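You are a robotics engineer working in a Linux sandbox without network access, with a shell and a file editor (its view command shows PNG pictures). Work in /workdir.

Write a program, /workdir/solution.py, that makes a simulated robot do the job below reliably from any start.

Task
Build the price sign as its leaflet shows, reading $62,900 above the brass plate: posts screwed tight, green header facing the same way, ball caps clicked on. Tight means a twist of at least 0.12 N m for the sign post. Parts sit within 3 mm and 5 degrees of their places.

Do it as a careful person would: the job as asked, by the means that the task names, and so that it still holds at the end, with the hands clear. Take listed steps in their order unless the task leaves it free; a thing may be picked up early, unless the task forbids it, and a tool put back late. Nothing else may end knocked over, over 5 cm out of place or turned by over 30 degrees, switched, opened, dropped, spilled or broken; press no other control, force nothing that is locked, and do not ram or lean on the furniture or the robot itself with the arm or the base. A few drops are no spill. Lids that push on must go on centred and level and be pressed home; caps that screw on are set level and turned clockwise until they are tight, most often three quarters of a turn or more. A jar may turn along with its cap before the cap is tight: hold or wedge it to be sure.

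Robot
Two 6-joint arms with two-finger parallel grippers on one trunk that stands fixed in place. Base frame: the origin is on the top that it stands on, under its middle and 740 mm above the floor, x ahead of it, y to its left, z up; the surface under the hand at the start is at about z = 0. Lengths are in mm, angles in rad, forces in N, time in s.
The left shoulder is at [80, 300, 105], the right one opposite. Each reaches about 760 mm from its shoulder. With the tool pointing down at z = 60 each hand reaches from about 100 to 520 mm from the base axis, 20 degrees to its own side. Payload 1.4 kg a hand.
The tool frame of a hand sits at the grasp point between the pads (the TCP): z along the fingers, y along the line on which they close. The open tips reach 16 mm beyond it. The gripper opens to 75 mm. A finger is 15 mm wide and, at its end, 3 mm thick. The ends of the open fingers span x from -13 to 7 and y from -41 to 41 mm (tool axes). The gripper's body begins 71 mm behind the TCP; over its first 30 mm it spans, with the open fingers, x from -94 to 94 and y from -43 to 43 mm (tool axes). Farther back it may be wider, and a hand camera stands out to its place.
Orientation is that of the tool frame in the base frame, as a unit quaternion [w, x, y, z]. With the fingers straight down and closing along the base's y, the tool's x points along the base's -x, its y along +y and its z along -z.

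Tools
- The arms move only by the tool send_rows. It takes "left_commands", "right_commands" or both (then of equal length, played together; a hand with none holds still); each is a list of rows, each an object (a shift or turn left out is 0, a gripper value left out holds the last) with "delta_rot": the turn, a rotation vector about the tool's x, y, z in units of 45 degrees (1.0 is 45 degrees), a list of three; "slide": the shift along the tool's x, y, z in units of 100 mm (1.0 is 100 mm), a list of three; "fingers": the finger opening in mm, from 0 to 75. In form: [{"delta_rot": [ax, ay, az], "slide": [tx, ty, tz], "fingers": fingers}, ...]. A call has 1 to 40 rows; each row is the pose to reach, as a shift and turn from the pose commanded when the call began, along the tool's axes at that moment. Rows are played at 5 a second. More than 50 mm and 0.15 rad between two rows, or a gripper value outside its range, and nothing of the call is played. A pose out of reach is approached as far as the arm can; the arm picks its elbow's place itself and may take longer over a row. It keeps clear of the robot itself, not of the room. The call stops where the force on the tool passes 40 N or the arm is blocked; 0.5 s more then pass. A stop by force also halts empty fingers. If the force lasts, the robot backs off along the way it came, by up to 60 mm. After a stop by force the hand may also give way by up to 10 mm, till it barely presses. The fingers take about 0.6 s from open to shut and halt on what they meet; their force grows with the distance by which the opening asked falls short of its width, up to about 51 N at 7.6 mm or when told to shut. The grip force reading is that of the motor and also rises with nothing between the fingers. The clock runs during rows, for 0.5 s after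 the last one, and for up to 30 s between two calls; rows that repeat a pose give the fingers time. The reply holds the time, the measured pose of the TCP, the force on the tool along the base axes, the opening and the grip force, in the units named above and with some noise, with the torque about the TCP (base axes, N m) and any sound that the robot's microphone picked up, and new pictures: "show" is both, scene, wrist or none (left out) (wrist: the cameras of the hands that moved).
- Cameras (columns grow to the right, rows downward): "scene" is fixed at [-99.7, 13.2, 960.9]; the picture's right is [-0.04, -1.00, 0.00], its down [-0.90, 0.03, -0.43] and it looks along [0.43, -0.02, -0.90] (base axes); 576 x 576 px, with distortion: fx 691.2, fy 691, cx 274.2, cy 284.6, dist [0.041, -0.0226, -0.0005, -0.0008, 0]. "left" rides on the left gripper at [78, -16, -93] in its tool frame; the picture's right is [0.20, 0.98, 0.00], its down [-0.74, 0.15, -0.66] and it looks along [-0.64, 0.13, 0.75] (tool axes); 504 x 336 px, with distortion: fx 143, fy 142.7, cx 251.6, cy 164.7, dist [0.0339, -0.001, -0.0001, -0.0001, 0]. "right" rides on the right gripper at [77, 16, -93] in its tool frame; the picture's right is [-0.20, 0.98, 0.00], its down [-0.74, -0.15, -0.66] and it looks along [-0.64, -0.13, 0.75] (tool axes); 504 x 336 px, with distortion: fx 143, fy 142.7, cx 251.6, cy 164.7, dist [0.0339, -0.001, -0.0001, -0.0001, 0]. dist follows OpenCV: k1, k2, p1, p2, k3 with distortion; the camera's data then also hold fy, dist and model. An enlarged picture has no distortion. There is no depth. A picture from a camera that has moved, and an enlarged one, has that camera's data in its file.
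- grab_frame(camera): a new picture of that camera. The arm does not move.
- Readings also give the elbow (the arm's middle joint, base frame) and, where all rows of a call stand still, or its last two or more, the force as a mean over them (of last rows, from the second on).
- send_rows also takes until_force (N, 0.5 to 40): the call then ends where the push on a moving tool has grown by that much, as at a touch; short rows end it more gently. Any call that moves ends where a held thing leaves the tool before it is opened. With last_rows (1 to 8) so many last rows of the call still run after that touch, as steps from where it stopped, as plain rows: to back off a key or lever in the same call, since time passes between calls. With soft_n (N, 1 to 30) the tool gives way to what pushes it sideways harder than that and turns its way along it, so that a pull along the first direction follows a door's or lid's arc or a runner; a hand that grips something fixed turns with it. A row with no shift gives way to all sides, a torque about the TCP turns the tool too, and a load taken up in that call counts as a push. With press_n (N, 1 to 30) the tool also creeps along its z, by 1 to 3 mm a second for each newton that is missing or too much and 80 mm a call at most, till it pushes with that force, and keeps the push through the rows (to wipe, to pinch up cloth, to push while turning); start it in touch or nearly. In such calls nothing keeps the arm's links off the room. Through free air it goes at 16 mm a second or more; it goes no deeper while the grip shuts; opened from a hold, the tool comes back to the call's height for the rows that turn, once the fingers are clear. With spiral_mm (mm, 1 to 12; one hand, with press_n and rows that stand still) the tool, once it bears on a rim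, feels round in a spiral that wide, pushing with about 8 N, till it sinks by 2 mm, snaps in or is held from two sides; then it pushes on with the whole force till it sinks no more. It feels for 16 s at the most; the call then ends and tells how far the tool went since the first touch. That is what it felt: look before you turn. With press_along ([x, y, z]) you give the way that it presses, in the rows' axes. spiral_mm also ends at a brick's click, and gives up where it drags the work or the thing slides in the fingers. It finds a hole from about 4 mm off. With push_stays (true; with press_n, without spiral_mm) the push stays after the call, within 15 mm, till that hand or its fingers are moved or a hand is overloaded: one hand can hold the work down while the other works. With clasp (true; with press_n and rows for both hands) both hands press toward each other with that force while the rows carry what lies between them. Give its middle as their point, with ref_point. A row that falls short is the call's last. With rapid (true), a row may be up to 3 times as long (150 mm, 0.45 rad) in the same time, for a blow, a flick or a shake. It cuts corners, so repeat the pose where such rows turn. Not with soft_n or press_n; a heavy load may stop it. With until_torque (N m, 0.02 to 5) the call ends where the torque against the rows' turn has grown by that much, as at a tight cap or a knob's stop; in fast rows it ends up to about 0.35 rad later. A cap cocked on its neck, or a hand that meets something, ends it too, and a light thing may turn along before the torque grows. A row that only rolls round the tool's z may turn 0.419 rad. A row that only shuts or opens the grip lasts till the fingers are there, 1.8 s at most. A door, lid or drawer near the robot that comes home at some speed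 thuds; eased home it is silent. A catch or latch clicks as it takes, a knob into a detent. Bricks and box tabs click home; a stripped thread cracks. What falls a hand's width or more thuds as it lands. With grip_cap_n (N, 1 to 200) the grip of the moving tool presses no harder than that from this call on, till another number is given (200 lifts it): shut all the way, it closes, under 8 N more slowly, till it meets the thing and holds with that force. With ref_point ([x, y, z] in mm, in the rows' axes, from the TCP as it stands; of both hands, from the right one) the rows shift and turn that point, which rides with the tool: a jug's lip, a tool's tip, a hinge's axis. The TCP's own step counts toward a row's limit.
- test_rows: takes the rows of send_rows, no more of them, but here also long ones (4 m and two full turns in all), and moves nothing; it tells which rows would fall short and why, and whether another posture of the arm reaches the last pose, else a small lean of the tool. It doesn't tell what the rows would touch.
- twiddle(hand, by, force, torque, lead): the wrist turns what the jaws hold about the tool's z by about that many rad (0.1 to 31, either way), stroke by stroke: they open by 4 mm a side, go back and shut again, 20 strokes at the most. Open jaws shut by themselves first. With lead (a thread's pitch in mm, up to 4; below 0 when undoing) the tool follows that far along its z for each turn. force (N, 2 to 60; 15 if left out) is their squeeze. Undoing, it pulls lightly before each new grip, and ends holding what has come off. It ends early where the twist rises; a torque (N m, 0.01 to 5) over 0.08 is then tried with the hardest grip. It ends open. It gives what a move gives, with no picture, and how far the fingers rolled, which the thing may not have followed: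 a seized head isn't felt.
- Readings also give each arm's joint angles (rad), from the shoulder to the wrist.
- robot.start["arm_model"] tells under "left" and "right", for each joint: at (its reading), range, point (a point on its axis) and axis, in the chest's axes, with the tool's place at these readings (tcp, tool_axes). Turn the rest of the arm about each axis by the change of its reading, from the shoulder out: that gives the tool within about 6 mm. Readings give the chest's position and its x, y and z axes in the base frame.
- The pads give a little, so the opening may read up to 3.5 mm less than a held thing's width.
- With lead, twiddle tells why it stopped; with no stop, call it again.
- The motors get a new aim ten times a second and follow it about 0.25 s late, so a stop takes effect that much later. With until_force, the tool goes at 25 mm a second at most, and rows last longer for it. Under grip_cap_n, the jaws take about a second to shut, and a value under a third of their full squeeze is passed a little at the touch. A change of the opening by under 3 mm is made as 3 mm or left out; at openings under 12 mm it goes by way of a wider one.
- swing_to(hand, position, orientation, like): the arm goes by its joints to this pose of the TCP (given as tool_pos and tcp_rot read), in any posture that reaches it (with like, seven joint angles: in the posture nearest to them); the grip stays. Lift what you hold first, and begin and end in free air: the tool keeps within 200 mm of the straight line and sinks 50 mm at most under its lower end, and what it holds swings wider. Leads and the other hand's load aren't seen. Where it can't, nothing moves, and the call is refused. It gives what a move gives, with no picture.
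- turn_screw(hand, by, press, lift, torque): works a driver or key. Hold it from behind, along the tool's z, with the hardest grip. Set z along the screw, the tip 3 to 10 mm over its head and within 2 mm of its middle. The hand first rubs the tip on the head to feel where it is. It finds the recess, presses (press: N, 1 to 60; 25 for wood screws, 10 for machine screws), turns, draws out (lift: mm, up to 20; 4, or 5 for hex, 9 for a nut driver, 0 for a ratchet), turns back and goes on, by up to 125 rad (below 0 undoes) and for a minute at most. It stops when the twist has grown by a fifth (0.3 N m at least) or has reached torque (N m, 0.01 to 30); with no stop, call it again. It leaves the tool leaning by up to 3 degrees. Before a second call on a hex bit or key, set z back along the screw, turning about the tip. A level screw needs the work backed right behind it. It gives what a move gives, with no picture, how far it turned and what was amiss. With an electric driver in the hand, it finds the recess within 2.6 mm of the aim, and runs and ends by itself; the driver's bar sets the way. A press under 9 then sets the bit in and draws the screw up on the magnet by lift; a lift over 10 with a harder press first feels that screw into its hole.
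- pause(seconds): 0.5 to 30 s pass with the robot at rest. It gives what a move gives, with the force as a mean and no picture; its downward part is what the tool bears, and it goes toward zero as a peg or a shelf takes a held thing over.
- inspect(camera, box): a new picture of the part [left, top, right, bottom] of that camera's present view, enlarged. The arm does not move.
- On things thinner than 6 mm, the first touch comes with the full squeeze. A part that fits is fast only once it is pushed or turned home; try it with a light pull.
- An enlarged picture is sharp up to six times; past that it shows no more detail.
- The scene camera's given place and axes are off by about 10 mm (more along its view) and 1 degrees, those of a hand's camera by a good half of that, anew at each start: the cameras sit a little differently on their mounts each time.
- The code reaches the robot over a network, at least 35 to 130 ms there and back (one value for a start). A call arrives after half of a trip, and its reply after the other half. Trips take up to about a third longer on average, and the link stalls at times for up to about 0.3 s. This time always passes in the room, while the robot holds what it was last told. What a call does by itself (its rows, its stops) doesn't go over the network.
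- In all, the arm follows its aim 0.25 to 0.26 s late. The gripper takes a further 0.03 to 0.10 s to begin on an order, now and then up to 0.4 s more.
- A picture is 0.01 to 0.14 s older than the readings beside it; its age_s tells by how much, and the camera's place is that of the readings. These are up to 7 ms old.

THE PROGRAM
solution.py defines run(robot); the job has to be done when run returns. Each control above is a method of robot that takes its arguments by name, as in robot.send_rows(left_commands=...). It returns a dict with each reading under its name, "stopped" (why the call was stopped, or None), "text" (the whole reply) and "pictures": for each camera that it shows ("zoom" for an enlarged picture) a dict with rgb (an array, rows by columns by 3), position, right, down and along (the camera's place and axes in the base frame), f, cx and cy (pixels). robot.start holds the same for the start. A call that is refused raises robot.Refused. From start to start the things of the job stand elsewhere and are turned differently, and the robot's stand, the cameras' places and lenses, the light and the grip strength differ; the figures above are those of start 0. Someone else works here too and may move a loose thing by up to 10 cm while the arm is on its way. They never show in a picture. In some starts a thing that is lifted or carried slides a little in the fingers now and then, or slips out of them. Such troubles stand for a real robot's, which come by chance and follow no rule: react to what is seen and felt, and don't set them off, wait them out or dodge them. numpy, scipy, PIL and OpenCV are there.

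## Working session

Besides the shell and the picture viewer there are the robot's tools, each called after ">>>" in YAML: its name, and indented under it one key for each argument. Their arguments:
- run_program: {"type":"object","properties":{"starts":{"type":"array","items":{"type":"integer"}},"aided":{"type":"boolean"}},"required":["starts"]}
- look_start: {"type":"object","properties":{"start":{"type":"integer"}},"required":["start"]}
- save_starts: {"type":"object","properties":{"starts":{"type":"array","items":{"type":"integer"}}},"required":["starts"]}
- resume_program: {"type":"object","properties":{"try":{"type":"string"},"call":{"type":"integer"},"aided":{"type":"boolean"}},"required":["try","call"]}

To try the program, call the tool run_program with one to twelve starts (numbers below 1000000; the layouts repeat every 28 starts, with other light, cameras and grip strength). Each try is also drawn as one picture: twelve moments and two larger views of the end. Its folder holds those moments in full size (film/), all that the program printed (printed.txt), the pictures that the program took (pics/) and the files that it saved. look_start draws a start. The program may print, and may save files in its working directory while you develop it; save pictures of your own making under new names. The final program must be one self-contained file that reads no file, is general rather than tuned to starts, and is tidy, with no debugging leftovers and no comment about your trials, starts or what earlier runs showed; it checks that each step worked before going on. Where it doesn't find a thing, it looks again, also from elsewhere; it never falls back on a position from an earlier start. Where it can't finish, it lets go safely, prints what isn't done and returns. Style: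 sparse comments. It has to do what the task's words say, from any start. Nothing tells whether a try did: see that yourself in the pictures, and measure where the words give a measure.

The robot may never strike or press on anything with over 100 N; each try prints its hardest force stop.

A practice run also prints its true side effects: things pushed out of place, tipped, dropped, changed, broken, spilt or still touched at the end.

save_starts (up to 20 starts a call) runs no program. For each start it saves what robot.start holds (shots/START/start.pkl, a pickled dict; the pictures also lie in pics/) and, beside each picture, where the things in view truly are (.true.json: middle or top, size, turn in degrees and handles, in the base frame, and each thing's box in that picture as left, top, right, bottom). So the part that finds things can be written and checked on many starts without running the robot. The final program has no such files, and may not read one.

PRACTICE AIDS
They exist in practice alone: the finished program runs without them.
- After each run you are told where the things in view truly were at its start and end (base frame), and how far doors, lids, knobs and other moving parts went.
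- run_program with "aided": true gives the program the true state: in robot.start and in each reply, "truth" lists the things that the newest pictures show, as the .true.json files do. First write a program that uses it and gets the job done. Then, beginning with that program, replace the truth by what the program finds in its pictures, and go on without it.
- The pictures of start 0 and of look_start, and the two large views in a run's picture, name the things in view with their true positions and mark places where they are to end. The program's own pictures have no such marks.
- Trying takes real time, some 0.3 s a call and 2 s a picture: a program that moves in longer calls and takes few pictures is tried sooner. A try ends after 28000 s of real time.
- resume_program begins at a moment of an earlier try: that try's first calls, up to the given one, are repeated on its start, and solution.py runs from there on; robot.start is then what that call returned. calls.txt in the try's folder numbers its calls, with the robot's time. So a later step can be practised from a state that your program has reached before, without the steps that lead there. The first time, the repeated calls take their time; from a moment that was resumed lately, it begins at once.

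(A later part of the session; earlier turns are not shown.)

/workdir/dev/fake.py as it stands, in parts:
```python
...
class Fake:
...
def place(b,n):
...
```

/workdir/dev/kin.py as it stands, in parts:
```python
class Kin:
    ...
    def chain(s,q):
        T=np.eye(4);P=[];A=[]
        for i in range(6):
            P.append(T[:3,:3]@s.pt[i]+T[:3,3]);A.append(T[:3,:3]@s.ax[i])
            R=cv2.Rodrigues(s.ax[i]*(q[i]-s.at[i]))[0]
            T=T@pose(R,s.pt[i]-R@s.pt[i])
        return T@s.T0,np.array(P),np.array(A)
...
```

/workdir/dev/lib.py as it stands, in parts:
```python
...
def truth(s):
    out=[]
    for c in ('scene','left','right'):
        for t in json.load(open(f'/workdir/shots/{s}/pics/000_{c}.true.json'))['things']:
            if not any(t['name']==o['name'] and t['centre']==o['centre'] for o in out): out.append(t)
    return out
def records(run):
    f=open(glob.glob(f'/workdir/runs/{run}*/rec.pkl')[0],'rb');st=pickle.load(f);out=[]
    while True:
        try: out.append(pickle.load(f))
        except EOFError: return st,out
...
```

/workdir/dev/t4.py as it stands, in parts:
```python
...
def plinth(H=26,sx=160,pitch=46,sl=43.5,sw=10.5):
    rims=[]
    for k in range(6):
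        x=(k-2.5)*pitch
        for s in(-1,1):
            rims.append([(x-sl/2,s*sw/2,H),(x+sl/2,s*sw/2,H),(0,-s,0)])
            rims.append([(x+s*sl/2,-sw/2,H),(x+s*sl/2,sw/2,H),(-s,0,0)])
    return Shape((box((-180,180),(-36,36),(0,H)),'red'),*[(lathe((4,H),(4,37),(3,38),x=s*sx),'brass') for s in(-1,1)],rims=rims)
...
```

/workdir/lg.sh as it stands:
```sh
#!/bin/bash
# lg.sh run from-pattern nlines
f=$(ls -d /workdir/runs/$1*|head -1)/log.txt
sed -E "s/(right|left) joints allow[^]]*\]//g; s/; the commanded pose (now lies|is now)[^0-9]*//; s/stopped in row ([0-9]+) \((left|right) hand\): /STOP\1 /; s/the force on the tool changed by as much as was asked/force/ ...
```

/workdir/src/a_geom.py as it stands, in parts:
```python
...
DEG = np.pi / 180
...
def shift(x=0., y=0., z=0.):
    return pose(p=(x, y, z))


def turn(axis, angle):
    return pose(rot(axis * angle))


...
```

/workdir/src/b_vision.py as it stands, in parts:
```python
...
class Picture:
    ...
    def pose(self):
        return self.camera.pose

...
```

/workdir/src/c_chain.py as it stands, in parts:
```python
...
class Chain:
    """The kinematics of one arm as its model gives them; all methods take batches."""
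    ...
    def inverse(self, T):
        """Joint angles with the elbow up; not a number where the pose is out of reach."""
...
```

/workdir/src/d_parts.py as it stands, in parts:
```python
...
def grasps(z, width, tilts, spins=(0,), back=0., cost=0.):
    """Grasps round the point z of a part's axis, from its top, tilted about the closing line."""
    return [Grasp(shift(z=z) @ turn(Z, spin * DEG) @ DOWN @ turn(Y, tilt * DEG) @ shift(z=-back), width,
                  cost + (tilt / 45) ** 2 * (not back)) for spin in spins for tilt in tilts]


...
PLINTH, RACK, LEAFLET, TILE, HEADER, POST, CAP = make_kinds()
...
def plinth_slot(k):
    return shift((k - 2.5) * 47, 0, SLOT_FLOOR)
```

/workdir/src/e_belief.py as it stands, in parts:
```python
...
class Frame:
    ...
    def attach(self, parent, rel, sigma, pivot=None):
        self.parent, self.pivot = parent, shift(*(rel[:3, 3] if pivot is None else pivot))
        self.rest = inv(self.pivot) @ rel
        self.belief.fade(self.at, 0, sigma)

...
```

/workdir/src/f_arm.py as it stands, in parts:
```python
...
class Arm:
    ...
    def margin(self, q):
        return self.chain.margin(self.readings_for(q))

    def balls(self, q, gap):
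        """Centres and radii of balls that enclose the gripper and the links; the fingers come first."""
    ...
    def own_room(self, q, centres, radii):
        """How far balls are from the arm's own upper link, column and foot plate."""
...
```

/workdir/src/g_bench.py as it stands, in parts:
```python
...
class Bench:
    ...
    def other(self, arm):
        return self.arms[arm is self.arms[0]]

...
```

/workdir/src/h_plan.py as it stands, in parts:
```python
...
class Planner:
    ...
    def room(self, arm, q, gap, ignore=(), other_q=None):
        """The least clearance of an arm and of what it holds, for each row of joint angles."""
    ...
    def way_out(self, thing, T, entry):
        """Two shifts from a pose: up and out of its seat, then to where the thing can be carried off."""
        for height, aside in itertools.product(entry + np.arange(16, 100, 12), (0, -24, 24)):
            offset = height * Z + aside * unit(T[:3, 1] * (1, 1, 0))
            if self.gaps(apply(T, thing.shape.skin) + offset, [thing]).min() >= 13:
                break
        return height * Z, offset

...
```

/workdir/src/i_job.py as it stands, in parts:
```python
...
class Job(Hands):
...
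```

View /workdir/runs/015_start7/film.png

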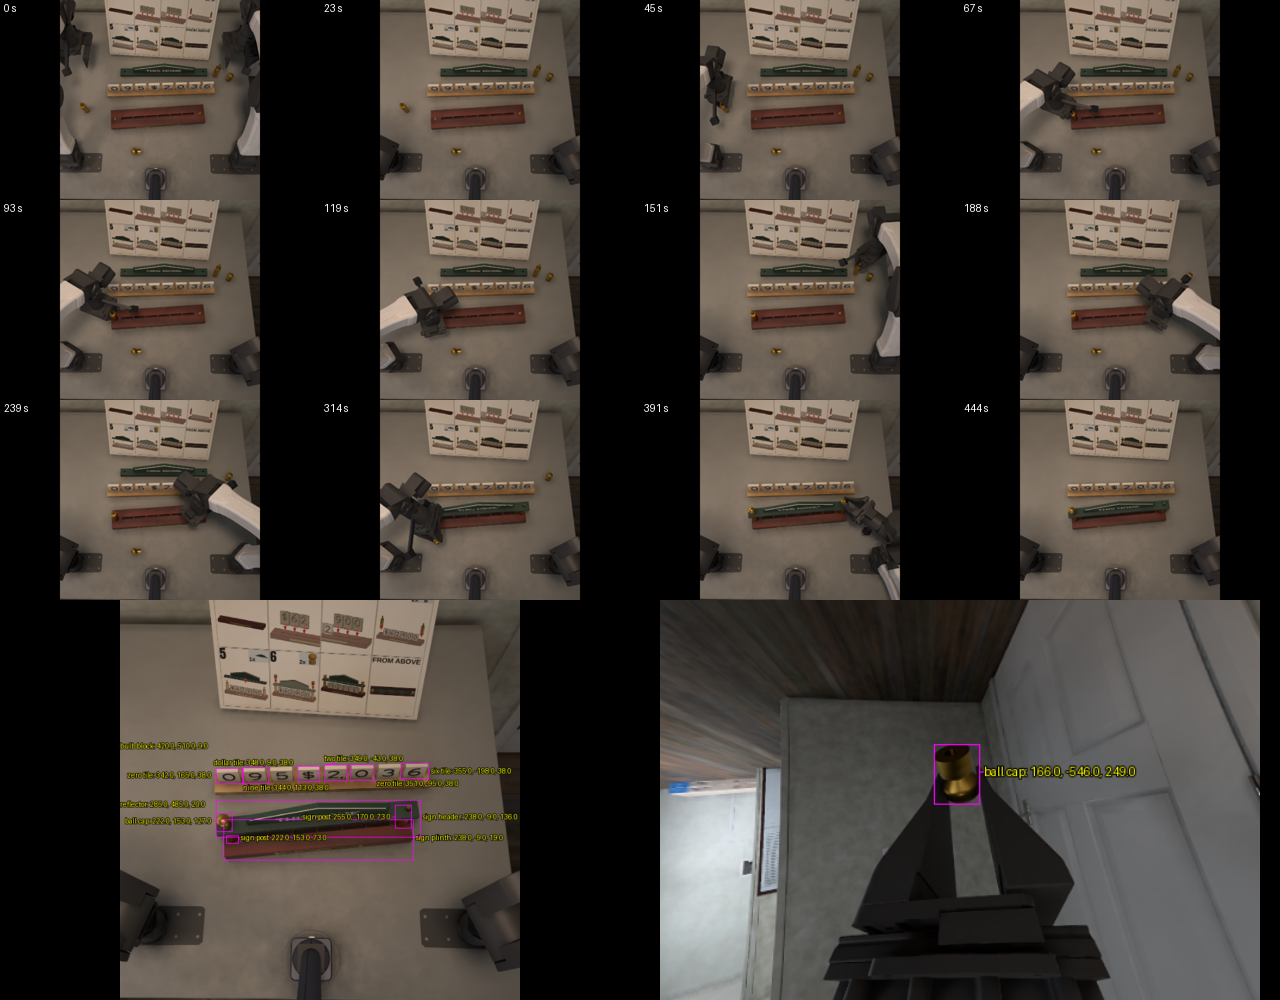

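```bash
cd /workdir; ./lg.sh 015_start7 "STEP left post" 400 | grep -E "STEP|PICK|PUT|STROKE|TROUBLE|LOOSE|DROP|BARR|left \[|rel|torque" | cut -c1-200 | head -90; echo; ./lg.sh 015_start1 "plate" 30; ./lg.sh 015_start10 "plate" 30
```

```text
STEP left post 0
PICK post None left 0 [254.9 279.5   0. ]
  LOOSENED post
PUT post left [216.4 158.7  26. ]
  left [-1.3  -0.31  4.58]
  left [-1.3  -0.31  4.58]
  left 8 rows {'until_torque': 0.1} at [215.2 157.   96.4] F [ 1.7 -1.3  1.8] M [0.14 0.13 0.04] gap 20.3 None 59.8
  left 13 rows {'until_torque': 0.2} at [214.  157.9  96.3] F [ 0.7 -2.   0.1] M [0.35 0.34 0.  ] gap 19.8 None 70.0
  STROKE 2.46 -0.48 [ 0.11 -0.07  4.55]
  left 13 rows {'until_torque': 0.1} at [217.5 157.5  97.6] F [ 0.4  1.1 -0.7] M [-0.16 -0.11  0.02] gap 20.3 None 74.5
  left 13 rows {'until_torque': 0.2} at [213.8 158.1  96.9] F [-1.1  2.1 -0.4] M [-0.1   0.05  0.06] gap 19.8 None 84.7
  STROKE 6.14 -0.47 [ 0.13 -0.11  4.04]
  left 13 rows {'until_torque': 0.1} at [217.1 157.3  97.5] F [ 1.3 -0.1 -0.4] M [-0.27 -0.07  0.06] gap 20.3 None 89.2
  left 13 rows {'until_torque': 0.2} at [215.2 158.4  96.9] F [-2.5  0.   0.4] M [ 0.01 -0.13  0.04] gap 19.8 None 99.2
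  STROKE 9.83 -0.48 [ 0.16 -0.14  3.7 ]
  left 13 rows {'until_torque': 0.1} at [217.7 157.2  97.5] F [2.1 0.  0.1] M [-0.08  0.07  0.08] gap 20.3 None 104.0
  left 13 rows {'until_torque': 0.2} at [214.8 157.6  96.5] F [-0.8 -0.8 -0.4] M [0.34 0.33 0.05] gap 19.8 None 114.3
  STROKE 13.51 -0.48 [ 0.2  -0.16  3.03]
  left 13 rows {'until_torque': 0.1} at [217.6 156.9  97.7] F [ 2.6 -0.8 -0.1] M [-0.15 -0.03  0.09] gap 20.3 None 118.7
   #81 send_rows  STOP9 the torque grew by the amount asked
  left 13 rows {'until_torque': 0.2} at [214.3 156.6  97.2] F [ 2.5 -0.2  1.7] M [-0.02  0.11 -0.1 ] gap 19.8 STOP9 the torque grew by the amount asked130.4
  STROKE 16.98 -0.29 [ 0.27 -0.18  2.69]
STEP right post 0
PICK post None right 0 [ 410.  -241.6    0. ]
PUT post right [ 234.8 -167.4   26. ]
  left [ 0.07 -0.12  5.3 ]
  left [ 0.07 -0.12  5.3 ]
  right 8 rows {'until_torque': 0.1} at [ 236.2 -166.1   95.4] F [ 1.5 -2.5  8.9] M [-0.02  0.26  0.01] gap 20.5 None 166.5
  right 13 rows {'until_torque': 0.2} at [ 236.1 -168.2   97.2] F [0.6 0.5 0.5] M [-0.13 -0.13  0.06] gap 19.7 None 176.7
  STROKE 2.41 0.48 [0.01 0.04 4.13]
  right 13 rows {'until_torque': 0.1} at [ 236.4 -167.5   96.9] F [ 1.3 -1.8  0.6] M [0.06 0.09 0.06] gap 20.3 None 181.2
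  right 13 rows {'until_torque': 0.2} at [ 237.  -168.    97.1] F [ 2.1  0.5 -0.2] M [0.05 0.34 0.06] gap 19.8 None 191.4
  STROKE 6.12 0.49 [0.03 0.15 4.08]
  right 13 rows {'until_torque': 0.1} at [ 237.7 -167.4   97. ] F [5.2 1.3 0.2] M [-0.13  0.14  0.05] gap 20.5 None 196.2
  right 13 rows {'until_torque': 0.2} at [ 238.5 -168.7   97.3] F [-0.5 -0.8  0.4] M [-0.12 -0.03  0.04] gap 19.7 None 206.7
  STROKE 9.82 0.47 [0.04 0.17 3.47]
  right 13 rows {'until_torque': 0.1} at [ 238.  -169.3   97.4] F [ 4.3  2.5 -0.8] M [-0.11  0.12  0.04] gap 20.3 None 211.6
  right 13 rows {'until_torque': 0.2} at [ 238.5 -170.1   97.1] F [-0.1 -0.6  0.1] M [-0.01  0.09  0.07] gap 19.8 None 221.7
  STROKE 13.52 0.48 [0.05 0.23 3.09]
  right 13 rows {'until_torque': 0.1} at [ 238.9 -168.5   96.9] F [3.8 0.7 0. ] M [-0.14  0.13  0.09] gap 20.5 None 226.2
   #143 send_rows  STOP10 the torque grew by the amount asked
  right 13 rows {'until_torque': 0.2} at [ 239.7 -170.    96.3] F [0.6 1.8 1.3] M [-0.09 -0.02 -0.02] gap 19.8 STOP10 the torque grew by the amount asked238.8
  STROKE 17.08 0.33 [0.09 0.25 2.2 ]
STEP header 0
PICK header None right 10 [420.1 -30.7   0. ]
PUT header right [226.8  -9.   95. ]
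  left [-0.18  0.24 24.24]
  left [-1.39  1.76  0.59]
  LOOSENED header
  rel [-0.84  1.02  1.74  0.02 -0.01  0.  ]
STEP left cap 0
PICK cap None left 7 [93.7 59.4 10.4]
  LOOSENED cap
PUT cap left [215.4 152.2 107. ]
  LOOSENED cap
  left [ 0.86 -1.28  5.68]
  left [0.78 0.68 0.63]
  rel [-5.73 -1.99  3.45 -0.    0.18  0.02]
STEP right cap 0
PICK cap None right 8 [ 379.1 -293.3   10.4]
  LOOSENED cap
PUT cap right [ 238.9 -171.3  107. ]
  left [ 1.2   1.42 14.37]
  left [5.12 1.27 5.8 ]
  left [5.12 1.27 5.8 ]
  left [ 2.49  2.01 14.75]
  left [ 2.73  4.84 12.47]
  left [ 2.73  4.84 12.47]
  left [-0.08  1.8  15.17]
  left [5.74 1.3  7.95]
  left [5.74 1.3  7.95]
TROUBLE the cap would not go into its place
STEP right cap 1
PUT cap right [ 244.5 -169.9  107. ]
TROUBLE the right arm fell short
STEP right cap 2
PUT cap right [ 244.6 -169.9  107. ]

plate 0.0
   #14 test_rows every row is in reach
  left 21 rows {'show': 'wrist'} at [251.2  92.4 173.3] F [ 0.3  0.6 -0.3] M [-0.03  0.01  0.  ] gap 55.1 None 16.3
  saw {'plinth': 0.6, 'rack': 0.31}
  saw {'plinth': 0.87}
  saw {'plinth': 0.64, 'rack': 0.0}
  saw {'plinth': 0.64}
  saw {'plinth': 0.68, 'rack': 0.0}
  saw {'plinth': 0.68}
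plate 0.0
  left 19 rows {} at [151.1 551.1 257.5] F [ 0.  -0.8 -1.8] M [ 0.01 -0.03  0.04] gap 55.1 None 21.2
   #18 test_rows right hand would fall short: row 16, 17, 18, 19, 20 (row 16: joint 4 at its end (1 is at the shoulder); short by 25.0 mm and 3.421 rad; another posture of the arm reaches the last pose)
  right 21 rows {} at [ 380.9 -307.2  226.9] F [-0.3  0.6  0.5] M [ 0.    0.02 -0.04] gap 55.1 None 26.0
  right 21 rows {'show': 'wrist'} at [220.4  30.6 104.5] F [-0.1 -0.3  0.4] M [-0.03  0.04 -0.02] gap 55.1 None 30.8
  saw {'plinth': 0.66, 'rack': 0.11}
  saw {'plinth': 0.53}
  saw {'plinth': 0.45}
  saw {'plinth': 0.45}
plate 0.0
  right 21 rows {} at [ 368.4 -337.4  230.8] F [-1.2  0.3 -2.8] M [-0.01 -0.01 -0.03] gap 55.1 None 36.0
  right 20 rows {} at [ 152.2 -553.6  259.9] F [ 1.3 -1.6  1.8] M [0.06 0.02 0.02] gap 55.1 None 40.5
plate False
   #14 test_rows left hand would fall short: row 17, 18, 19, 20 (row 17: joint 4 at its end (1 is at the shoulder); short by 21.0 mm and 3.124 rad; another posture of the arm reaches the last pose)
  left 21 rows {} at [370.1 327.6 226. ] F [2.  0.7 0.8] M [ 0.03 -0.02  0.08] gap 55.1 None 16.5
  left 20 rows {'show': 'wrist'} at [271.4  21.9  89.1] F [-0.5  0.3  1.4] M [ 0.02  0.01 -0.03] gap 55.1 None 21.1
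  saw {'plinth': 0.71, 'rack': 0.88}
  saw {'plinth': 0.74, 'rack': 0.0}
  saw {'plinth': 0.74}
plate 0.0
  left 21 rows {} at [362.9 354.7 227.3] F [2.6 0.7 1.4] M [0.   0.02 0.01] gap 55.1 None 26.4
  left 20 rows {} at [151.  552.6 260.9] F [0.4 1.  1.9] M [-0.05 -0.02 -0.02] gap 55.1 None 31.0
   #20 test_rows right hand would fall short: row 16, 17, 18, 19, 20 (row 16: joint 4 at its end (1 is at the shoulder); short by 26.0 mm and 3.351 rad; another posture of the arm reaches the last pose)
  right 21 rows {} at [ 399.6 -322.   232. ] F [ 0.7 -0.2  1.5] M [-0.02  0.05  0.  ] gap 55.1 None 35.9
  right 21 rows {'show': 'wrist'} at [278.   41.9  85.2] F [-1.4 -1.6  0.1] M [ 0.   -0.04  0.  ] gap 55.1 None 40.7
  saw {'plinth': 0.63, 'rack': 0.98}
  saw {'plinth': 0.62}
  saw {'plinth': 0.64}
plate 0.0
  right 21 rows {} at [ 392.6 -335.9  233.4] F [1.5 0.3 0.4] M [-0.02  0.02  0.02] gap 55.1 None 45.9
  right 21 rows {} at [ 152.1 -552.   258.1] F [ 0.6 -1.2  1.8] M [0.04 0.06 0.  ] gap 55.1 None 50.7
```

```bash
cd /workdir; grep -nE "snap|plate|large" runs/015_start1/log.txt | tail -22 | tr '\n' ';'; echo;  grep -nE "snap|plate|large" runs/015_start10/log.txt | tail -16| tr '\n' ';'; ls runs/015_start10/pics | tail -12; cat mont.py
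```

```text
6:  snap 1 right;9:large leaflet 26866 0.47 [496. -48.   0.] -88;10:large plinth 12765 0.95 [183.  24.   0.] 97;12:  snap 2 scene;13:large rack 4855 0.48 [340.  20.   0.] 94;15:  snap 3 scene;16:large header 3257 0.48 [412.  17.   0.] 91;18:  snap 4 scene;22:  snap 5 scene;25:  snap 6 scene;28:  snap 7 scene;31:  snap 8 scene;32:  snap 9 scene;33:plate 0.0;40:  snap 10 left;43:  snap 11 left;46:  snap 12 left;47:plate 0.0;59:  snap 13 right;61:  snap 14 right;63:  snap 15 right;64:plate 0.0;
15:  snap 3 scene;16:large header 2769 0.68 [446.  25.   0.] 89;18:  snap 4 scene;23:  snap 5 scene;26:  snap 6 scene;29:  snap 7 scene;32:  snap 8 scene;33:  snap 9 scene;34:plate False;42:  snap 10 left;45:  snap 11 left;46:plate 0.0;59:  snap 12 right;61:  snap 13 right;63:  snap 14 right;64:plate 0.0;013_zoom.json
013_zoom.png
014_zoom.json
014_zoom.png
018_left.json
018_left.png
019_zoom.json
019_zoom.png
026_right.json
026_right.png
027_zoom.json
027_zoom.png
import sys
from PIL import Image, ImageDraw
def mont(files,out,cols=3,size=None):
    ims=[Image.open(f).convert('RGB') for f in files]
    if size: ims=[i.resize((size,int(i.height*size/i.width)),Image.LANCZOS) for i in ims]
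    w=max(i.width for i in ims);h=max(i.height for i in ims)
    rows=(len(ims)+cols-1)//cols
    W=Image.new('RGB',(w*min(cols,len(ims)),h*rows))
    d=ImageDraw.Draw(W)
    for k,i in enumerate(ims):
        W.paste(i,((k%cols)*w,(k//cols)*h)); d.text(((k%cols)*w+3,(k//cols)*h+3),files[k].split('/')[-1],fill=(255,255,0))
    W.save(out)
if __name__=='__main__':
    mont(sys.argv[4:],sys.argv[1],int(sys.argv[2]),int(sys.argv[3]) or None)
```

```bash
cd /workdir; python3 mont.py v/a.png 3 400 runs/015_start1/s009.jpg runs/015_start1/s012.jpg runs/015_start1/s015.jpg runs/015_start10/pics/014_zoom.png runs/015_start10/s011.jpg runs/015_start10/s014.jpg
```

```text
(no output)
```

View /workdir/v/a.png

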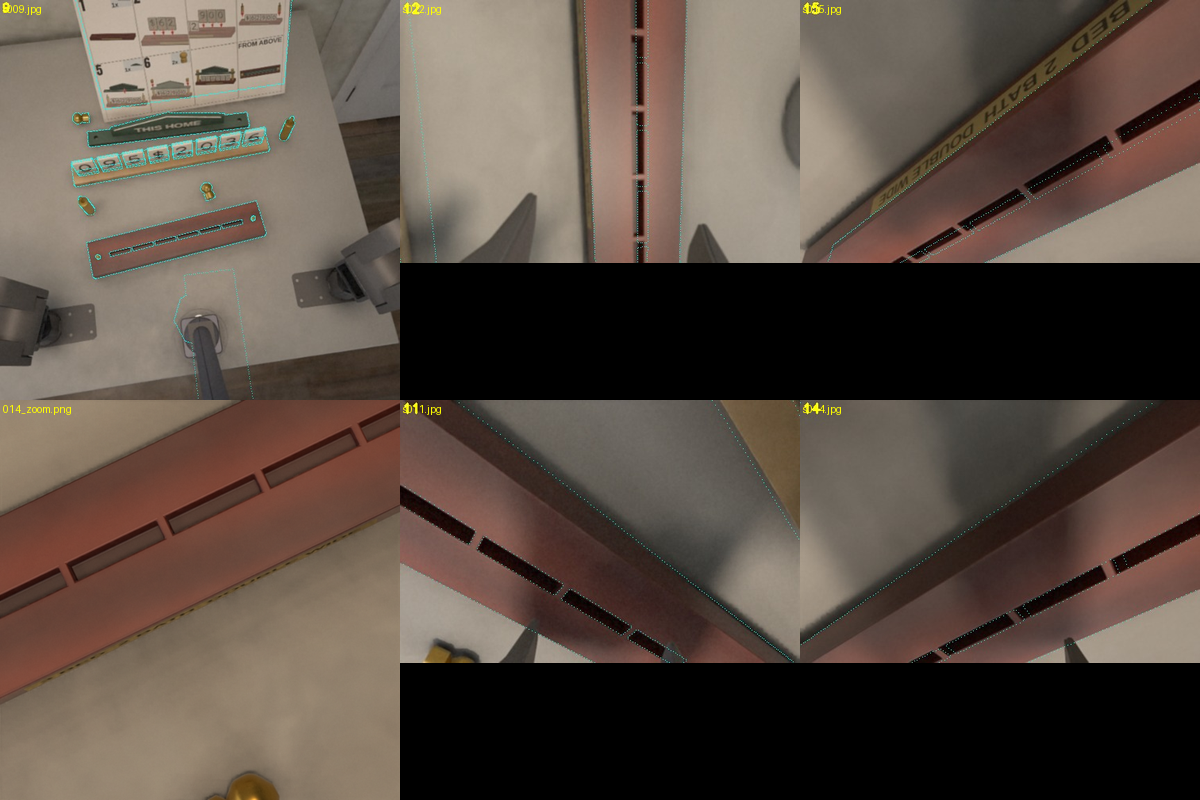

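```bash
cd /workdir; sed -E "s/(right|left) joints allow[^]]*\]//g; s/'press_along': \[[^]]*\]//" runs/015_start7/log.txt | grep -vE "^   #[0-9]+ send_rows *$|  route" | awk '/PUT cap left/{c=1} c' | grep -vE "saw|err" | cut -c1-260 | head -75; grep -h -A0 '"ball cap"' -r shots/7/pics/*scene*.true.json | head -c 0; python3 -c "
import json,glob
for t in json.load(open(glob.glob('shots/7/pics/*scene*.true.json')[0])):
    if t['name'] in('ball cap','sign post','sign header'): print(t['name'],t['size'])"
```

```text
PUT cap left [215.4 152.2 107. ]
  left 19 rows {} at [112.  130.8 151.1] F [-0.1 -0.6 -0.2] M [ 0.04 -0.09 -0.01] gap 22.7 None 313.8
  left 18 rows {'show': 'wrist'} at [188.3 157.9 161.1] F [-0.1  0.3  0.7] M [ 0.04  0.   -0.02] gap 22.7 None 318.0
  snap 61 left
  snap 62 left
  left 1 rows {} at [191.5 157.4 162.2] F [-0.4  0.2 -0.5] M [ 0.01  0.01 -0.03] gap 22.7 None 319.2
  left 2 rows {} at [215.5 158.5 161.1] F [-2.4 -0.2 -1.2] M [ 0.05  0.03 -0.02] gap 22.7 None 320.2
  snap 63 left
  snap 64 left
  LOOSENED cap
  left 3 rows {} at [216.2 156.7 155.5] F [1.5 1.5 0.5] M [-0.02 -0.03  0.01] gap 22.7 None 321.9
  snap 65 left
  left 2 rows {} at [214.4 157.9 149. ] F [-0.2 -1.   0.8] M [ 0.01  0.01 -0.03] gap 22.7 None 323.2
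  snap 66 left
   #193 send_rows  stopped in row 7 (left hand): the force on the tool changed by as much as was asked; the commanded pose now lies on the row's line, as far along as the tool got
  left 7 rows {'until_force': 6} at [216.  155.9 138.6] F [ 1.5 -0.2 -2.5] M [-0.16 -0.03  0.02] gap 22.7 stopped in row 7 (left hand): the force on the tool changed by as much as was asked; the commanded pose now lies on the row's line, as far along as the to
  left [ 0.86 -1.28  5.68]
   #194 send_rows  the left tool went since the first touch: [0.0, 2.3, -4.1] heard: snap stopped in row 5 (left hand): it sank and bears again, or is held from two sides; the commanded pose is now the measured one
  left 5 rows {'press_n': 25, , 'spiral_mm': 4} at [215.9 157.9 133.5] F [-0.6  7.5  3. ] M [-0.01 -0.02 -0.04] gap 22.9 stopped in row 5 (left hand): it sank and bears again, or is held from two sides; the commanded pose is now the measured one 330.0
  left [0.78 0.68 0.63]
  snap 67 left
  snap 68 left
  rel [-5.73 -1.99  3.45 -0.    0.18  0.02]
  left 3 rows {} at [215.8 158.3 133.6] F [0.4 0.7 0. ] M [0. 0. 0.] gap 46.9 None 332.7
  left 4 rows {} at [217.5 158.3 164.7] F [-0.8  0.2 -2.1] M [-0.05  0.   -0.03] gap 46.9 None 334.1
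  snap 69 left
STEP right cap 0
  left 24 rows {} at [152.2 551.8 263.7] F [0.7 2.5 3.3] M [-0.08  0.03  0.  ] gap 46.9 None 340.0
   #200 test_rows every row is in reach
   #201 test_rows every row is in reach
PICK cap None right 8 [ 379.1 -293.3   10.4]
  right 18 rows {'show': 'wrist'} at [ 401.5 -306.6   54.2] F [ 0.9 -0.3  0.6] M [0.04 0.07 0.02] gap 46.6 None 344.5
  snap 70 right
  snap 71 right
  LOOSENED cap
  right 1 rows {} at [ 402.3 -302.6   52.7] F [-0.2  0.3  0.4] M [ 0.04 -0.01  0.02] gap 46.6 None 345.5
  snap 72 right
  right 5 rows {'until_force': 15} at [ 402.2 -302.8   20.2] F [0.4 0.3 1.6] M [ 0.02  0.05 -0.04] gap 46.6 None 347.8
  snap 73 right
  right 1 rows {} at [ 401.8 -303.4   17.9] F [-4.2  0.5 -0.1] M [ 0.03  0.06 -0.01] gap 46.6 None 348.8
  right 3 rows {'grip_cap_n': 200} at [ 402.4 -303.3   17.9] F [-1.4  0.6  1.4] M [-0.01  0.02 -0.01] gap 23.0 None 350.2
  right 2 rows {} at [ 402.4 -303.2   30. ] F [ 0.3  0.  -1.4] M [ 0.01 -0.03  0.01] gap 23.0 None 351.2
PUT cap right [ 238.9 -171.3  107. ]
  right 23 rows {'show': 'wrist'} at [ 235.6 -177.   161. ] F [-0.8 -0.9  1.6] M [-0.02  0.05 -0.03] gap 23.0 None 356.5
  snap 74 right
  snap 75 right
  right 1 rows {} at [ 234.6 -174.7  161.9] F [ 0.3 -1.   2.1] M [-0.03  0.05  0.01] gap 23.0 None 357.8
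  snap 76 right
  snap 77 right
  right 2 rows {} at [ 234.4 -174.7  152.9] F [1.  0.6 1.6] M [0.   0.04 0.  ] gap 23.0 None 359.0
  snap 78 right
  snap 79 right
  right 2 rows {} at [ 235.4 -174.3  149. ] F [0.5 0.2 1.1] M [ 0.   -0.01 -0.03] gap 23.0 None 360.3
  snap 80 right
   #217 send_rows  stopped in row 4 (right hand): the force on the tool changed by as much as was asked; the commanded pose now lies on the row's line, as far along as the tool got
  right 7 rows {'until_force': 6} at [ 236.5 -173.8  147.8] F [ 0.2 -0.4 -0.5] M [0.02 0.   0.06] gap 23.0 stopped in row 4 (right hand): the force on the tool changed by as much as was asked; the commanded pose now lies on the row's line, as far along as the 
  left [ 1.2   1.42 14.37]
   #218 send_rows  the right tool went since the first touch: [2.9, 0.0, -9.3] stopped in row 5 (right hand): it sank and bears again, or is held from two sides; the commanded pose is now the measured one
  right 5 rows {'press_n': 25, , 'spiral_mm': 4} at [ 240.4 -174.   139.2] F [ 1.2 -1.2  0.7] M [ 0.03 -0.07 -0.01] gap 23.0 stopped in row 5 (right hand): it sank and bears again, or is held from two sides; the commanded pose is now the measured one 367.2
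  left [5.12 1.27 5.8 ]
  left [5.12 1.27 5.8 ]
  right 3 rows {} at [ 240.6 -174.4  152.2] F [-0.7 -0.3 -2. ] M [-0.02 -0.04 -0.02] gap 23.0 None 368.4
  snap 81 right
  right 2 rows {} at [ 234.9 -175.2  151.7] F [-0.2 -0.3 -0.1] M [0.01 0.   0.  ] gap 23.0 None 369.6
  snap 82 right
  right 2 rows {} at [ 234.8 -175.5  148.7] F [0.4 0.4 1.9] M [-0.01  0.04 -0.04] gap 23.0 None 370.8
  snap 83 right
   #225 send_rows  stopped in row 6 (right hand): the force on the tool changed by as much as was asked; the commanded pose now lies on the row's line, as far along as the tool got
  right 7 rows {'until_force': 6} at [ 238.1 -172.8  148. ] F [ 1.   0.3 -1.5] M [-0.02 -0.07 -0.01] gap 23.0 stopped in row 6 (right hand): the force on the tool changed by as much as was asked; the commanded pose now lies on the row's line, as far along as t
  left [ 2.49  2.01 14.75]
   #226 send_rows  the right tool went since the first touch: [0.0, -0.1, -0.1]
  right 5 rows {'press_n': 25, , 'spiral_mm': 4} at [ 238.4 -170.   145.7] F [-1.9 -4.8  8. ] M [-0.07  0.01  0.  ] gap 23.0 None 390.6
  left [ 2.73  4.84 12.47]
  left [ 2.73  4.84 12.47]
  right 2 rows {} at [ 237.3 -169.6  146.4] F [2.1 0.8 3.5] M [ 0.01 -0.11 -0.03] gap 23.0 None 391.6Traceback (most recent call last):
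  File "<string>", line 4, in <module>
    if t['name'] in('ball cap','sign post','sign header'): print(t['name'],t['size'])
       ~^^^^^^^^
TypeError: string indices must be integers, not 'str'
```

```bash
cd /workdir; cat dev/lib.py | head -30; python3 -c "
exec(open('dev/lib.py').read())
for t in truth(7):
    if t['name'] in('ball cap','sign post','sign header'): print(t['name'],t['size'])"; cd runs/015_start7; python3 ../../mont.py ../../v/a.png 3 420 s063.jpg s066.jpg s067.jpg s069.jpg s073.jpg s076.jpg s080.jpg s081.jpg s083.jpg
```

```text
import pickle,json,sys,glob,time
for f in sorted(glob.glob('/workdir/src/[a-y]_*.py')): exec(compile(open(f).read(),f,'exec'))
np.set_printoptions(precision=2,suppress=True,linewidth=170)
VERBOSE=False
def log(*a):
    if VERBOSE: print(*a)
def snap(*a,**k): pass
def draw(pic,things,scale=1,gamma=.7):
    im=(255*(np.clip(pic.rgb,0,255)/255)**gamma).astype('u1')[...,::-1].copy()
    im=cv2.resize(im,None,fx=scale,fy=scale,interpolation=cv2.INTER_CUBIC)
    C=inv(pic.pose)
    for t in things:
        T=C@t.pose
        for m,p,_,o in t.shape.contours(inv(T)[:3,3],1.5):
            q=apply(T,p);q=q[q[:,2]>5]
            u=((pic.project(q)+.5)*scale-.5).round().astype(int)
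            u=u[(u>=0).all(1)&(u[:,0]<im.shape[1])&(u[:,1]<im.shape[0])];im[u[:,1],u[:,0]]=(255,255,0)
    return im
def grid(ims,cols,path='/workdir/v/a.png'):
    h=max(i.shape[0] for i in ims);w=max(i.shape[1] for i in ims);rows=-(-len(ims)//cols)
    W=np.zeros((h*rows,w*min(cols,len(ims)),3),'u1')
    for k,i in enumerate(ims): W[k//cols*h:k//cols*h+i.shape[0],k%cols*w:k%cols*w+i.shape[1]]=i
    cv2.imwrite(path,W)
def truth(s):
    out=[]
    for c in ('scene','left','right'):
        for t in json.load(open(f'/workdir/shots/{s}/pics/000_{c}.true.json'))['things']:
            if not any(t['name']==o['name'] and t['centre']==o['centre'] for o in out): out.append(t)
    return out
def records(run):
sign header [360.0, 32.0, 80.0]
sign post [22.0, 21.0, 93.0]
sign post [22.0, 21.0, 93.0]
ball cap [25.0, 25.0, 36.0]
ball cap [25.0, 25.0, 36.0]
```

View /workdir/v/a.png

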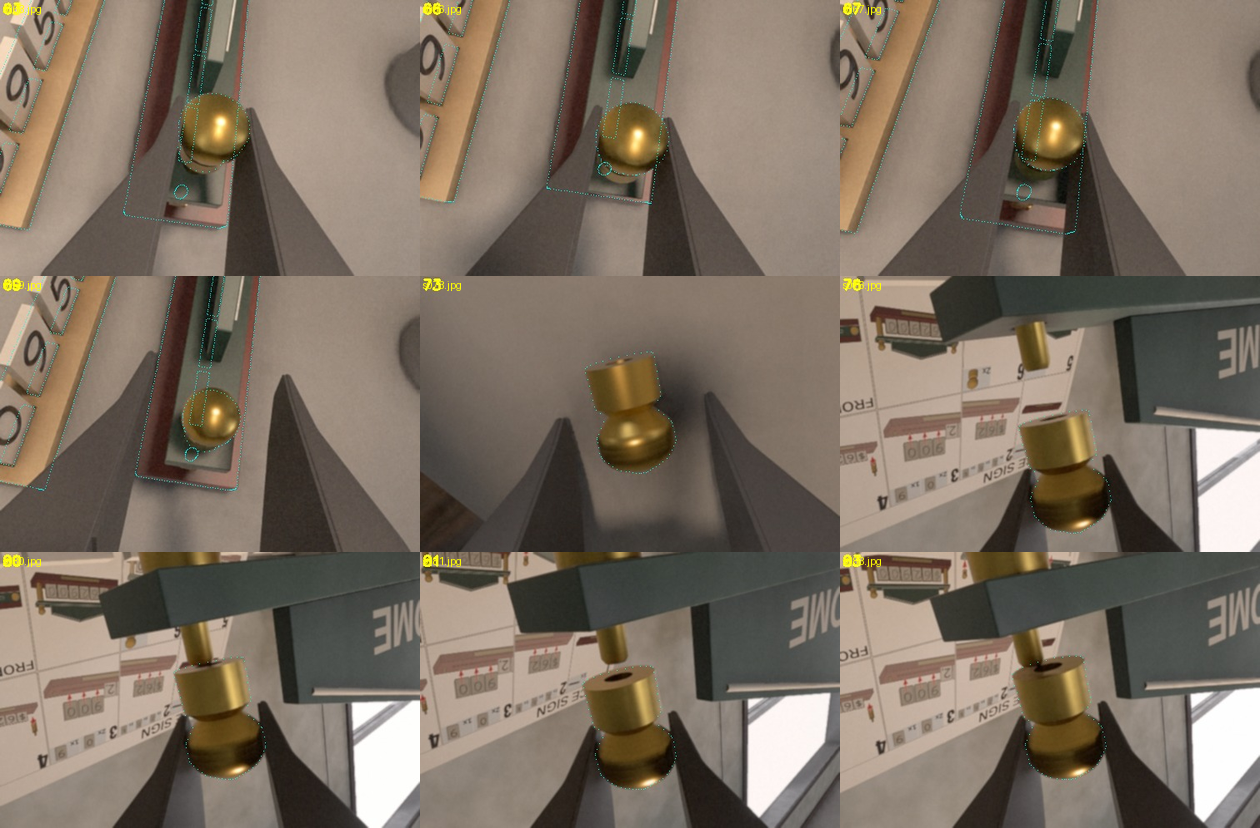

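```bash
cd /workdir; sed -E "s/(right|left) joints allow[^]]*\]//g; s/'press_along': \[[^]]*\]//" runs/015_start7/log.txt | grep -vE "^   #[0-9]+ send_rows *$" | awk '/STEP right cap 1/{c=1} c' | grep -vE "saw|snap|slid" | cut -c1-330 | head -24; echo; sed -E "s/(right|left) joints allow[^]]*\]//g; s/'press_along': \[[^]]*\]//" runs/015_start7/log.txt | awk '/PUT header/{c=1} c' | grep -E "saw|snap|err|went" | cut -c1-160 | head -24
```

```text
STEP right cap 1
  right 3 rows {} at [ 239.4 -174.8  181. ] F [-0.5  0.8 -2.4] M [-0.02 -0.05  0.02] gap 23.0 None 414.3
  route 2 lack 0 ends [27.5 53.4]
  right 22 rows {} at [ 154.7 -552.6  261.9] F [ 0.2  1.5 -3.1] M [-0.04 -0.01  0.03] gap 23.0 None 419.4
   #242 test_rows every row is in reach
PUT cap right [ 244.5 -169.9  107. ]
  route 2 lack 0 ends [57.  13.8]
  right 20 rows {'show': 'wrist'} at [ 239.9 -176.3  156.7] F [0.  0.1 1.3] M [-0.07  0.05 -0.05] gap 23.0 None 424.8
  right 1 rows {} at [ 238.9 -172.2  159.3] F [ 0.3 -0.6  1.5] M [-0.01  0.04 -0.03] gap 23.0 None 425.7
  err [-1.1   0.62 -0.7 ] [-0.58 -0.04  0.03]
   #246 send_rows right hand out of reach, approached as far as the arm can: row 1 (row 1: joint 2 at its end (1 is at the shoulder); short by 7.0 mm and 0.017 rad) 
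  right 2 rows {} at [ 239.8 -170.9  158.4] F [-0.8 -2.3  0.5] M [-0.04  0.07  0.01] gap 23.0 None 426.7
  err [-0.18  1.93  6.45] [-0.75  1.43  0.04]
TROUBLE the right arm fell short
STEP right cap 2
  route 2 lack 0 ends [-4.7 53.4]
  right 20 rows {} at [ 150.5 -554.6  257.8] F [-0.1  1.4 -2.9] M [-0.03  0.   -0.08] gap 23.0 None 431.4
   #251 test_rows every row is in reach
PUT cap right [ 244.6 -169.9  107. ]
  route 2 lack 0 ends [57.  13.8]
  right 20 rows {'show': 'wrist'} at [ 242.2 -172.4  160.2] F [-1.5  0.4  1.4] M [-0.05 -0.02 -0.01] gap 23.0 None 436.9
   #253 send_rows right hand out of reach, approached as far as the arm can: row 1 (row 1: joint 2 at its end (1 is at the shoulder); short by 4.0 mm and 0.017 rad) 
  right 1 rows {} at [ 242.1 -172.2  160.1] F [-0.6  0.4  1.3] M [-0.05  0.03 -0.01] gap 23.0 None 437.8
  err [1.99 0.7  0.23] [0.37 0.82 0.15]

  saw {'header': 0.92, 'rack': 0.92}
  snap 48 right
  err [-0.16 -0.12 -0.25] [-0.09 -0.14 -0.01]
  err [ 2.71  0.17 -0.71] [ 0.51 -0.13  0.55]
  saw {'header': 0.78, 'plinth': 1.0, 'rack': 0.81}
  snap 49 right
  err [-0.3  -1.07 -0.75] [ 0.09  0.51 -0.07]
  saw {'header': 0.82, 'plinth': 0.95, 'rack': 0.92}
  snap 50 right
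  err [ 0.2  -0.21 -0.04] [-0.09  0.37  0.07]
  saw {'header': 0.86, 'plinth': 1.0, 'rack': 0.92}
  snap 51 right
   #166 send_rows  the right tool went since the first touch: [0.1, -0.3, -0.6]
  saw {'header': 0.61, 'plinth': 1.0, 'rack': 0.96}
  snap 52 right
  saw {'header': 0.8, 'plinth': 1.0, 'rack': 0.98}
  snap 53 right
  err [-3.54 -1.64 -6.8 ] [-1.1   1.32  0.25]
  saw {'header': 0.64, 'plinth': 1.0, 'rack': 0.89}
  snap 54 right
  saw {'cap': 0.49, 'plinth': 0.7}
  snap 55 left
  saw {'cap': 1.0, 'plinth': 0.72}
  snap 56 left
```

```bash
cd /workdir; sed -n 30,60p dev/lib.py; cat dev/t24.py; python3 -c "
exec(open('dev/lib.py').read())
import re
R=records('015_start7')
s=R[0]; c=Chain(s,'right'); print(c.limits, c.points)
for i,r in enumerate(R[1:]):
    if r[0]=='send_rows' and 'out of reach' in r[2]['text']: print(i+1,r[2]['right_joint angles'], re.findall('right joints allow.*',r[2]['text']))
"
```

```text
def records(run):
    f=open(glob.glob(f'/workdir/runs/{run}*/rec.pkl')[0],'rb');st=pickle.load(f);out=[]
    while True:
        try: out.append(pickle.load(f))
        except EOFError: return st,out
def readpose(r,side): return pose(Rotation.from_quat(np.roll(r[side+'_tcp_rot'],-1)).as_matrix(),r[side+'_tool_pos'])
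__name__='x';exec(open('/workdir/dev/fake.py').read())
n=int(sys.argv[1]);J=simulate(n);b=J.bench;P=J.planner
for grp,z,ent,al in ((b.posts,26,12,[0]),(b.caps,107,12,None)):
  for t in grp:
    if t.parent is b.plinth: continue
    h=P.holds(t,t.pose,0,askew=True);st={k:v.cost for k,v in h.items()};f=lambda d:{f'{a.name[0]}{k}':round(float(v.cost),1) for (a,k),v in d.items()}
    print(t.name,t.pose[:3,3],t.pose[:3,2],f(h))
    for s in (-1,1):
        ends=P.holds(t,b.plinth.pose@shift(s*162,0,z),ent,al);print(' ends',(b.plinth.pose@shift(s*162,0,z))[:3,3].round(),f(ends))
    if st and ends:
        for e,r in P.relays(t,st,ends)[:8]: print('   relay',round(e,1),r.rel[:3,3].round(),r.rel[:3,2].round(1),f(P.holds(t,r.rel,0)))
    sys.exit()
[[-2.58 -1.54  0.03 -1.54  0.03 -2.06]
 [ 3.02  2.06  3.05  1.54  3.11  2.06]] [[  60.1 -299.8   64.1]
 [  80.1 -299.7  105. ]
 [ 190.9 -299.2  344.6]
 [ 441.7 -298.2  371.5]
 [ 481.9 -298.   297.9]
 [ 442.7 -298.   262.2]]
```

```bash
cd /workdir; python3 -c "
exec(open('dev/lib.py').read())
import re
s,R=records('015_start7')
for i,r in enumerate(R):
    if r[0]=='send_rows' and 'out of reach' in r[2]['text'] or i in(214,215,216,244): print(i+1,r[0],r[2].get('right_joint angles'), re.findall('right joints allow[^\]]*\]',r[2].get('text','')))
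" 2>/dev/null; python3 dev/t24.py 24 | tail -8
```

```text
215 send_rows [0.222, -1.229, 0.0, 2.735, 0.398, 0.974, -0.211] ["right joints allow a turn about the tool's z of: [2.443, -1.571]"]
216 inspect None []
217 send_rows [0.22, -1.239, 0.0, 2.752, 0.375, 0.97, -0.209] ["right joints allow a turn about the tool's z of: [2.443, -1.396]"]
245 inspect None []
246 send_rows [0.616, -1.529, 0.0, 2.906, 0.225, 1.562, 0.044] ["right joints allow a turn about the tool's z of: [1.396, -1.396]"]
253 send_rows [0.627, -1.531, 0.0, 2.909, 0.211, 1.592, 0.047] ["right joints allow a turn about the tool's z of: [1.222, -1.396]"]
255 send_rows [0.63, -1.534, 0.0, 2.916, 0.204, 1.593, 0.045] ["right joints allow a turn about the tool's z of: [1.222, -1.396]"]
left post no way was found to bring the post to its place
24 tR5 tR0 tR0 tR2 tR6 tR0 tR6 tR0 tR0 sim 318 cpu 7
post [457. 140.   0.] [0. 0. 1.] {'l0': 1.6, 'l1': 1.1, 'l2': 1.9, 'r1': 3.0}
 ends [ 160. -246.   26.] {}
 ends [182.  78.  26.] {'l0': 0.5, 'r0': 2.0}
   relay 0.0 [390. 300.   0.] [0. 0. 1.] {'l0': 0.3, 'l1': 1.0, 'l2': 1.6}
   relay 0.0 [360. 300.   0.] [0. 0. 1.] {'l0': 0.1, 'l1': 1.0, 'l2': 1.5, 'r1': 3.9}
   relay 0.0 [330. 300.   0.] [0. 0. 1.] {'l0': 0.0, 'l1': 1.0, 'l2': 1.6, 'r1': 3.4}
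```

```bash
cd /workdir; cat > dev/t26.py <<'E'
__name__='x';exec(open('/workdir/dev/fake.py').read())
n=24;rng=np.random.default_rng(0);CAPYAW=lambda o:0
J=Job(Fake(n));b=J.bench;place(b,n);P=J.planner
for k,t in enumerate(b.tiles[:6]): t.attach(b.plinth,plinth_slot(k),0)
T=b.plinth.pose@shift(-162,0,26);t=b.posts[0];print(T[:3,3],P.way_out(t,T,12))
for arm in b.arms:
  for z in (0,28,55):
    tools=np.array([shift(z=z)@T@turn(Z,a*DEG)@POST.grasps[0].pose for a in range(0,360,30)])
    q=arm.chain.inverse(tools);print(arm.name,z,arm.margin(q).round(2))
    ok=np.isfinite(q).all(1)
    if ok.any():
        c,r=arm.balls(q[ok],42);print('  own',arm.own_room(q[ok],c[:,r<45],r[r<45]).round());print('  room',P.room(arm,q[ok],42,[t],b.other(arm).rest).round(), q[ok][0].round(2))
E
python3 dev/t26.py
```

```text
[ 159.7  -245.61   26.  ] (array([ 0.,  0., 28.]), array([ 0.,  0., 28.]))
left 0 [-9. -9. -9. -9. -9. -9. -9. -9. -9. -9. -9. -9.]
left 28 [-9. -9. -9. -9. -9. -9. -9. -9. -9. -9. -9. -9.]
left 55 [-9. -9. -9. -9. -9. -9. -9. -9. -9. -9. -9. -9.]
right 0 [ 0.22  0.17  0.11 -0.21 -1.01 -0.34  0.09  0.16  0.21  0.24  0.25  0.24]
  own [ 13.  10.  -0. -12.  -4. -13.  -2.   9.  12.  22.  -7.  -6.]
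  room [ 16.   8.  -1. -25.  -7. -25.  -3.  11.   2.  -1. -14. -12.] [ 0.76 -0.51  2.33  1.32  1.57 -0.74]
right 28 [ 0.11  0.06  0.01 -0.21 -1.01 -0.34 -0.01  0.06  0.1   0.13  0.14  0.13]
  own [18. 18. 12. 12. 18. 12. 11. 17. 18. 25.  4.  5.]
  room [25. 25. 24. 24. 25. 24. 23. 24. 25. 25.  8. 11.] [ 0.76 -0.51  2.22  1.43  1.57 -0.74]
right 55 [ 0.01 -0.03 -0.09 -0.21 -1.01 -0.34 -0.1  -0.04  0.    0.03  0.03  0.03]
  own [25. 24. 25. 28. 36. 29. 25. 24. 24. 30. 14. 15.]
  room [30. 31. 31. 31. 27. 25. 24. 24. 25. 25. 27. 28.] [ 0.76 -0.49  2.11  1.53  1.57 -0.74]
```

```bash
cd /workdir; python3 -c "
exec(open('dev/lib.py').read())
s,R=records('015_start7')
r=R[193][2];print([k for k in r if not k.startswith(('left_','right_'))],[r[k] for k in r if 'heard' in k or 'sound' in k])
import collections,re
print(collections.Counter(m for x in R if isinstance(x[2],dict) for m in re.findall('heard.*',x[2].get('text',''))))
for n in (0,7,12,20): print(n,[(t['centre'],t['yaw']) for t in truth(n) if t['name']=='ball cap'])
"; cat dev/ed.py; ./lg.sh 009 "PUT" 300 | grep -E "left \[|rel" | head
```

```text
['stopped', 'text', 'clock', "left joints allow a turn about the tool's z of", 'the left tool went since the first touch', 'chest position', 'chest axes', 'heard', 'stopped in row 5 (left hand)', 'pictures'] ['snap']
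Counter({'heard: snap': 1})
0 [([358.0, 333.0, 12.0], 159.0), ([173.0, -299.0, 12.0], -178.0)]
7 [([101.0, 75.0, 12.0], -91.0), ([407.0, -299.0, 12.0], 150.0)]
12 [([119.0, 217.0, 12.0], -78.0), ([258.0, -319.0, 12.0], 160.0)]
20 [([467.0, 200.0, 12.0], 132.0), ([147.0, -307.0, 12.0], 84.0)]
def sub(f,a,b):
    f='/workdir/src/'+f;s=open(f).read(); assert s.count(a)==1,(f,a,s.count(a)); open(f,'w').write(s.replace(a,b))
def between_(f,a,z,b):
    f='/workdir/src/'+f;s=open(f).read(); i=s.index(a); j=s.index(z,i) if z else len(s); open(f,'w').write(s[:i]+b+s[j:])
PUT tile left [218.9 110.   13.5]
```

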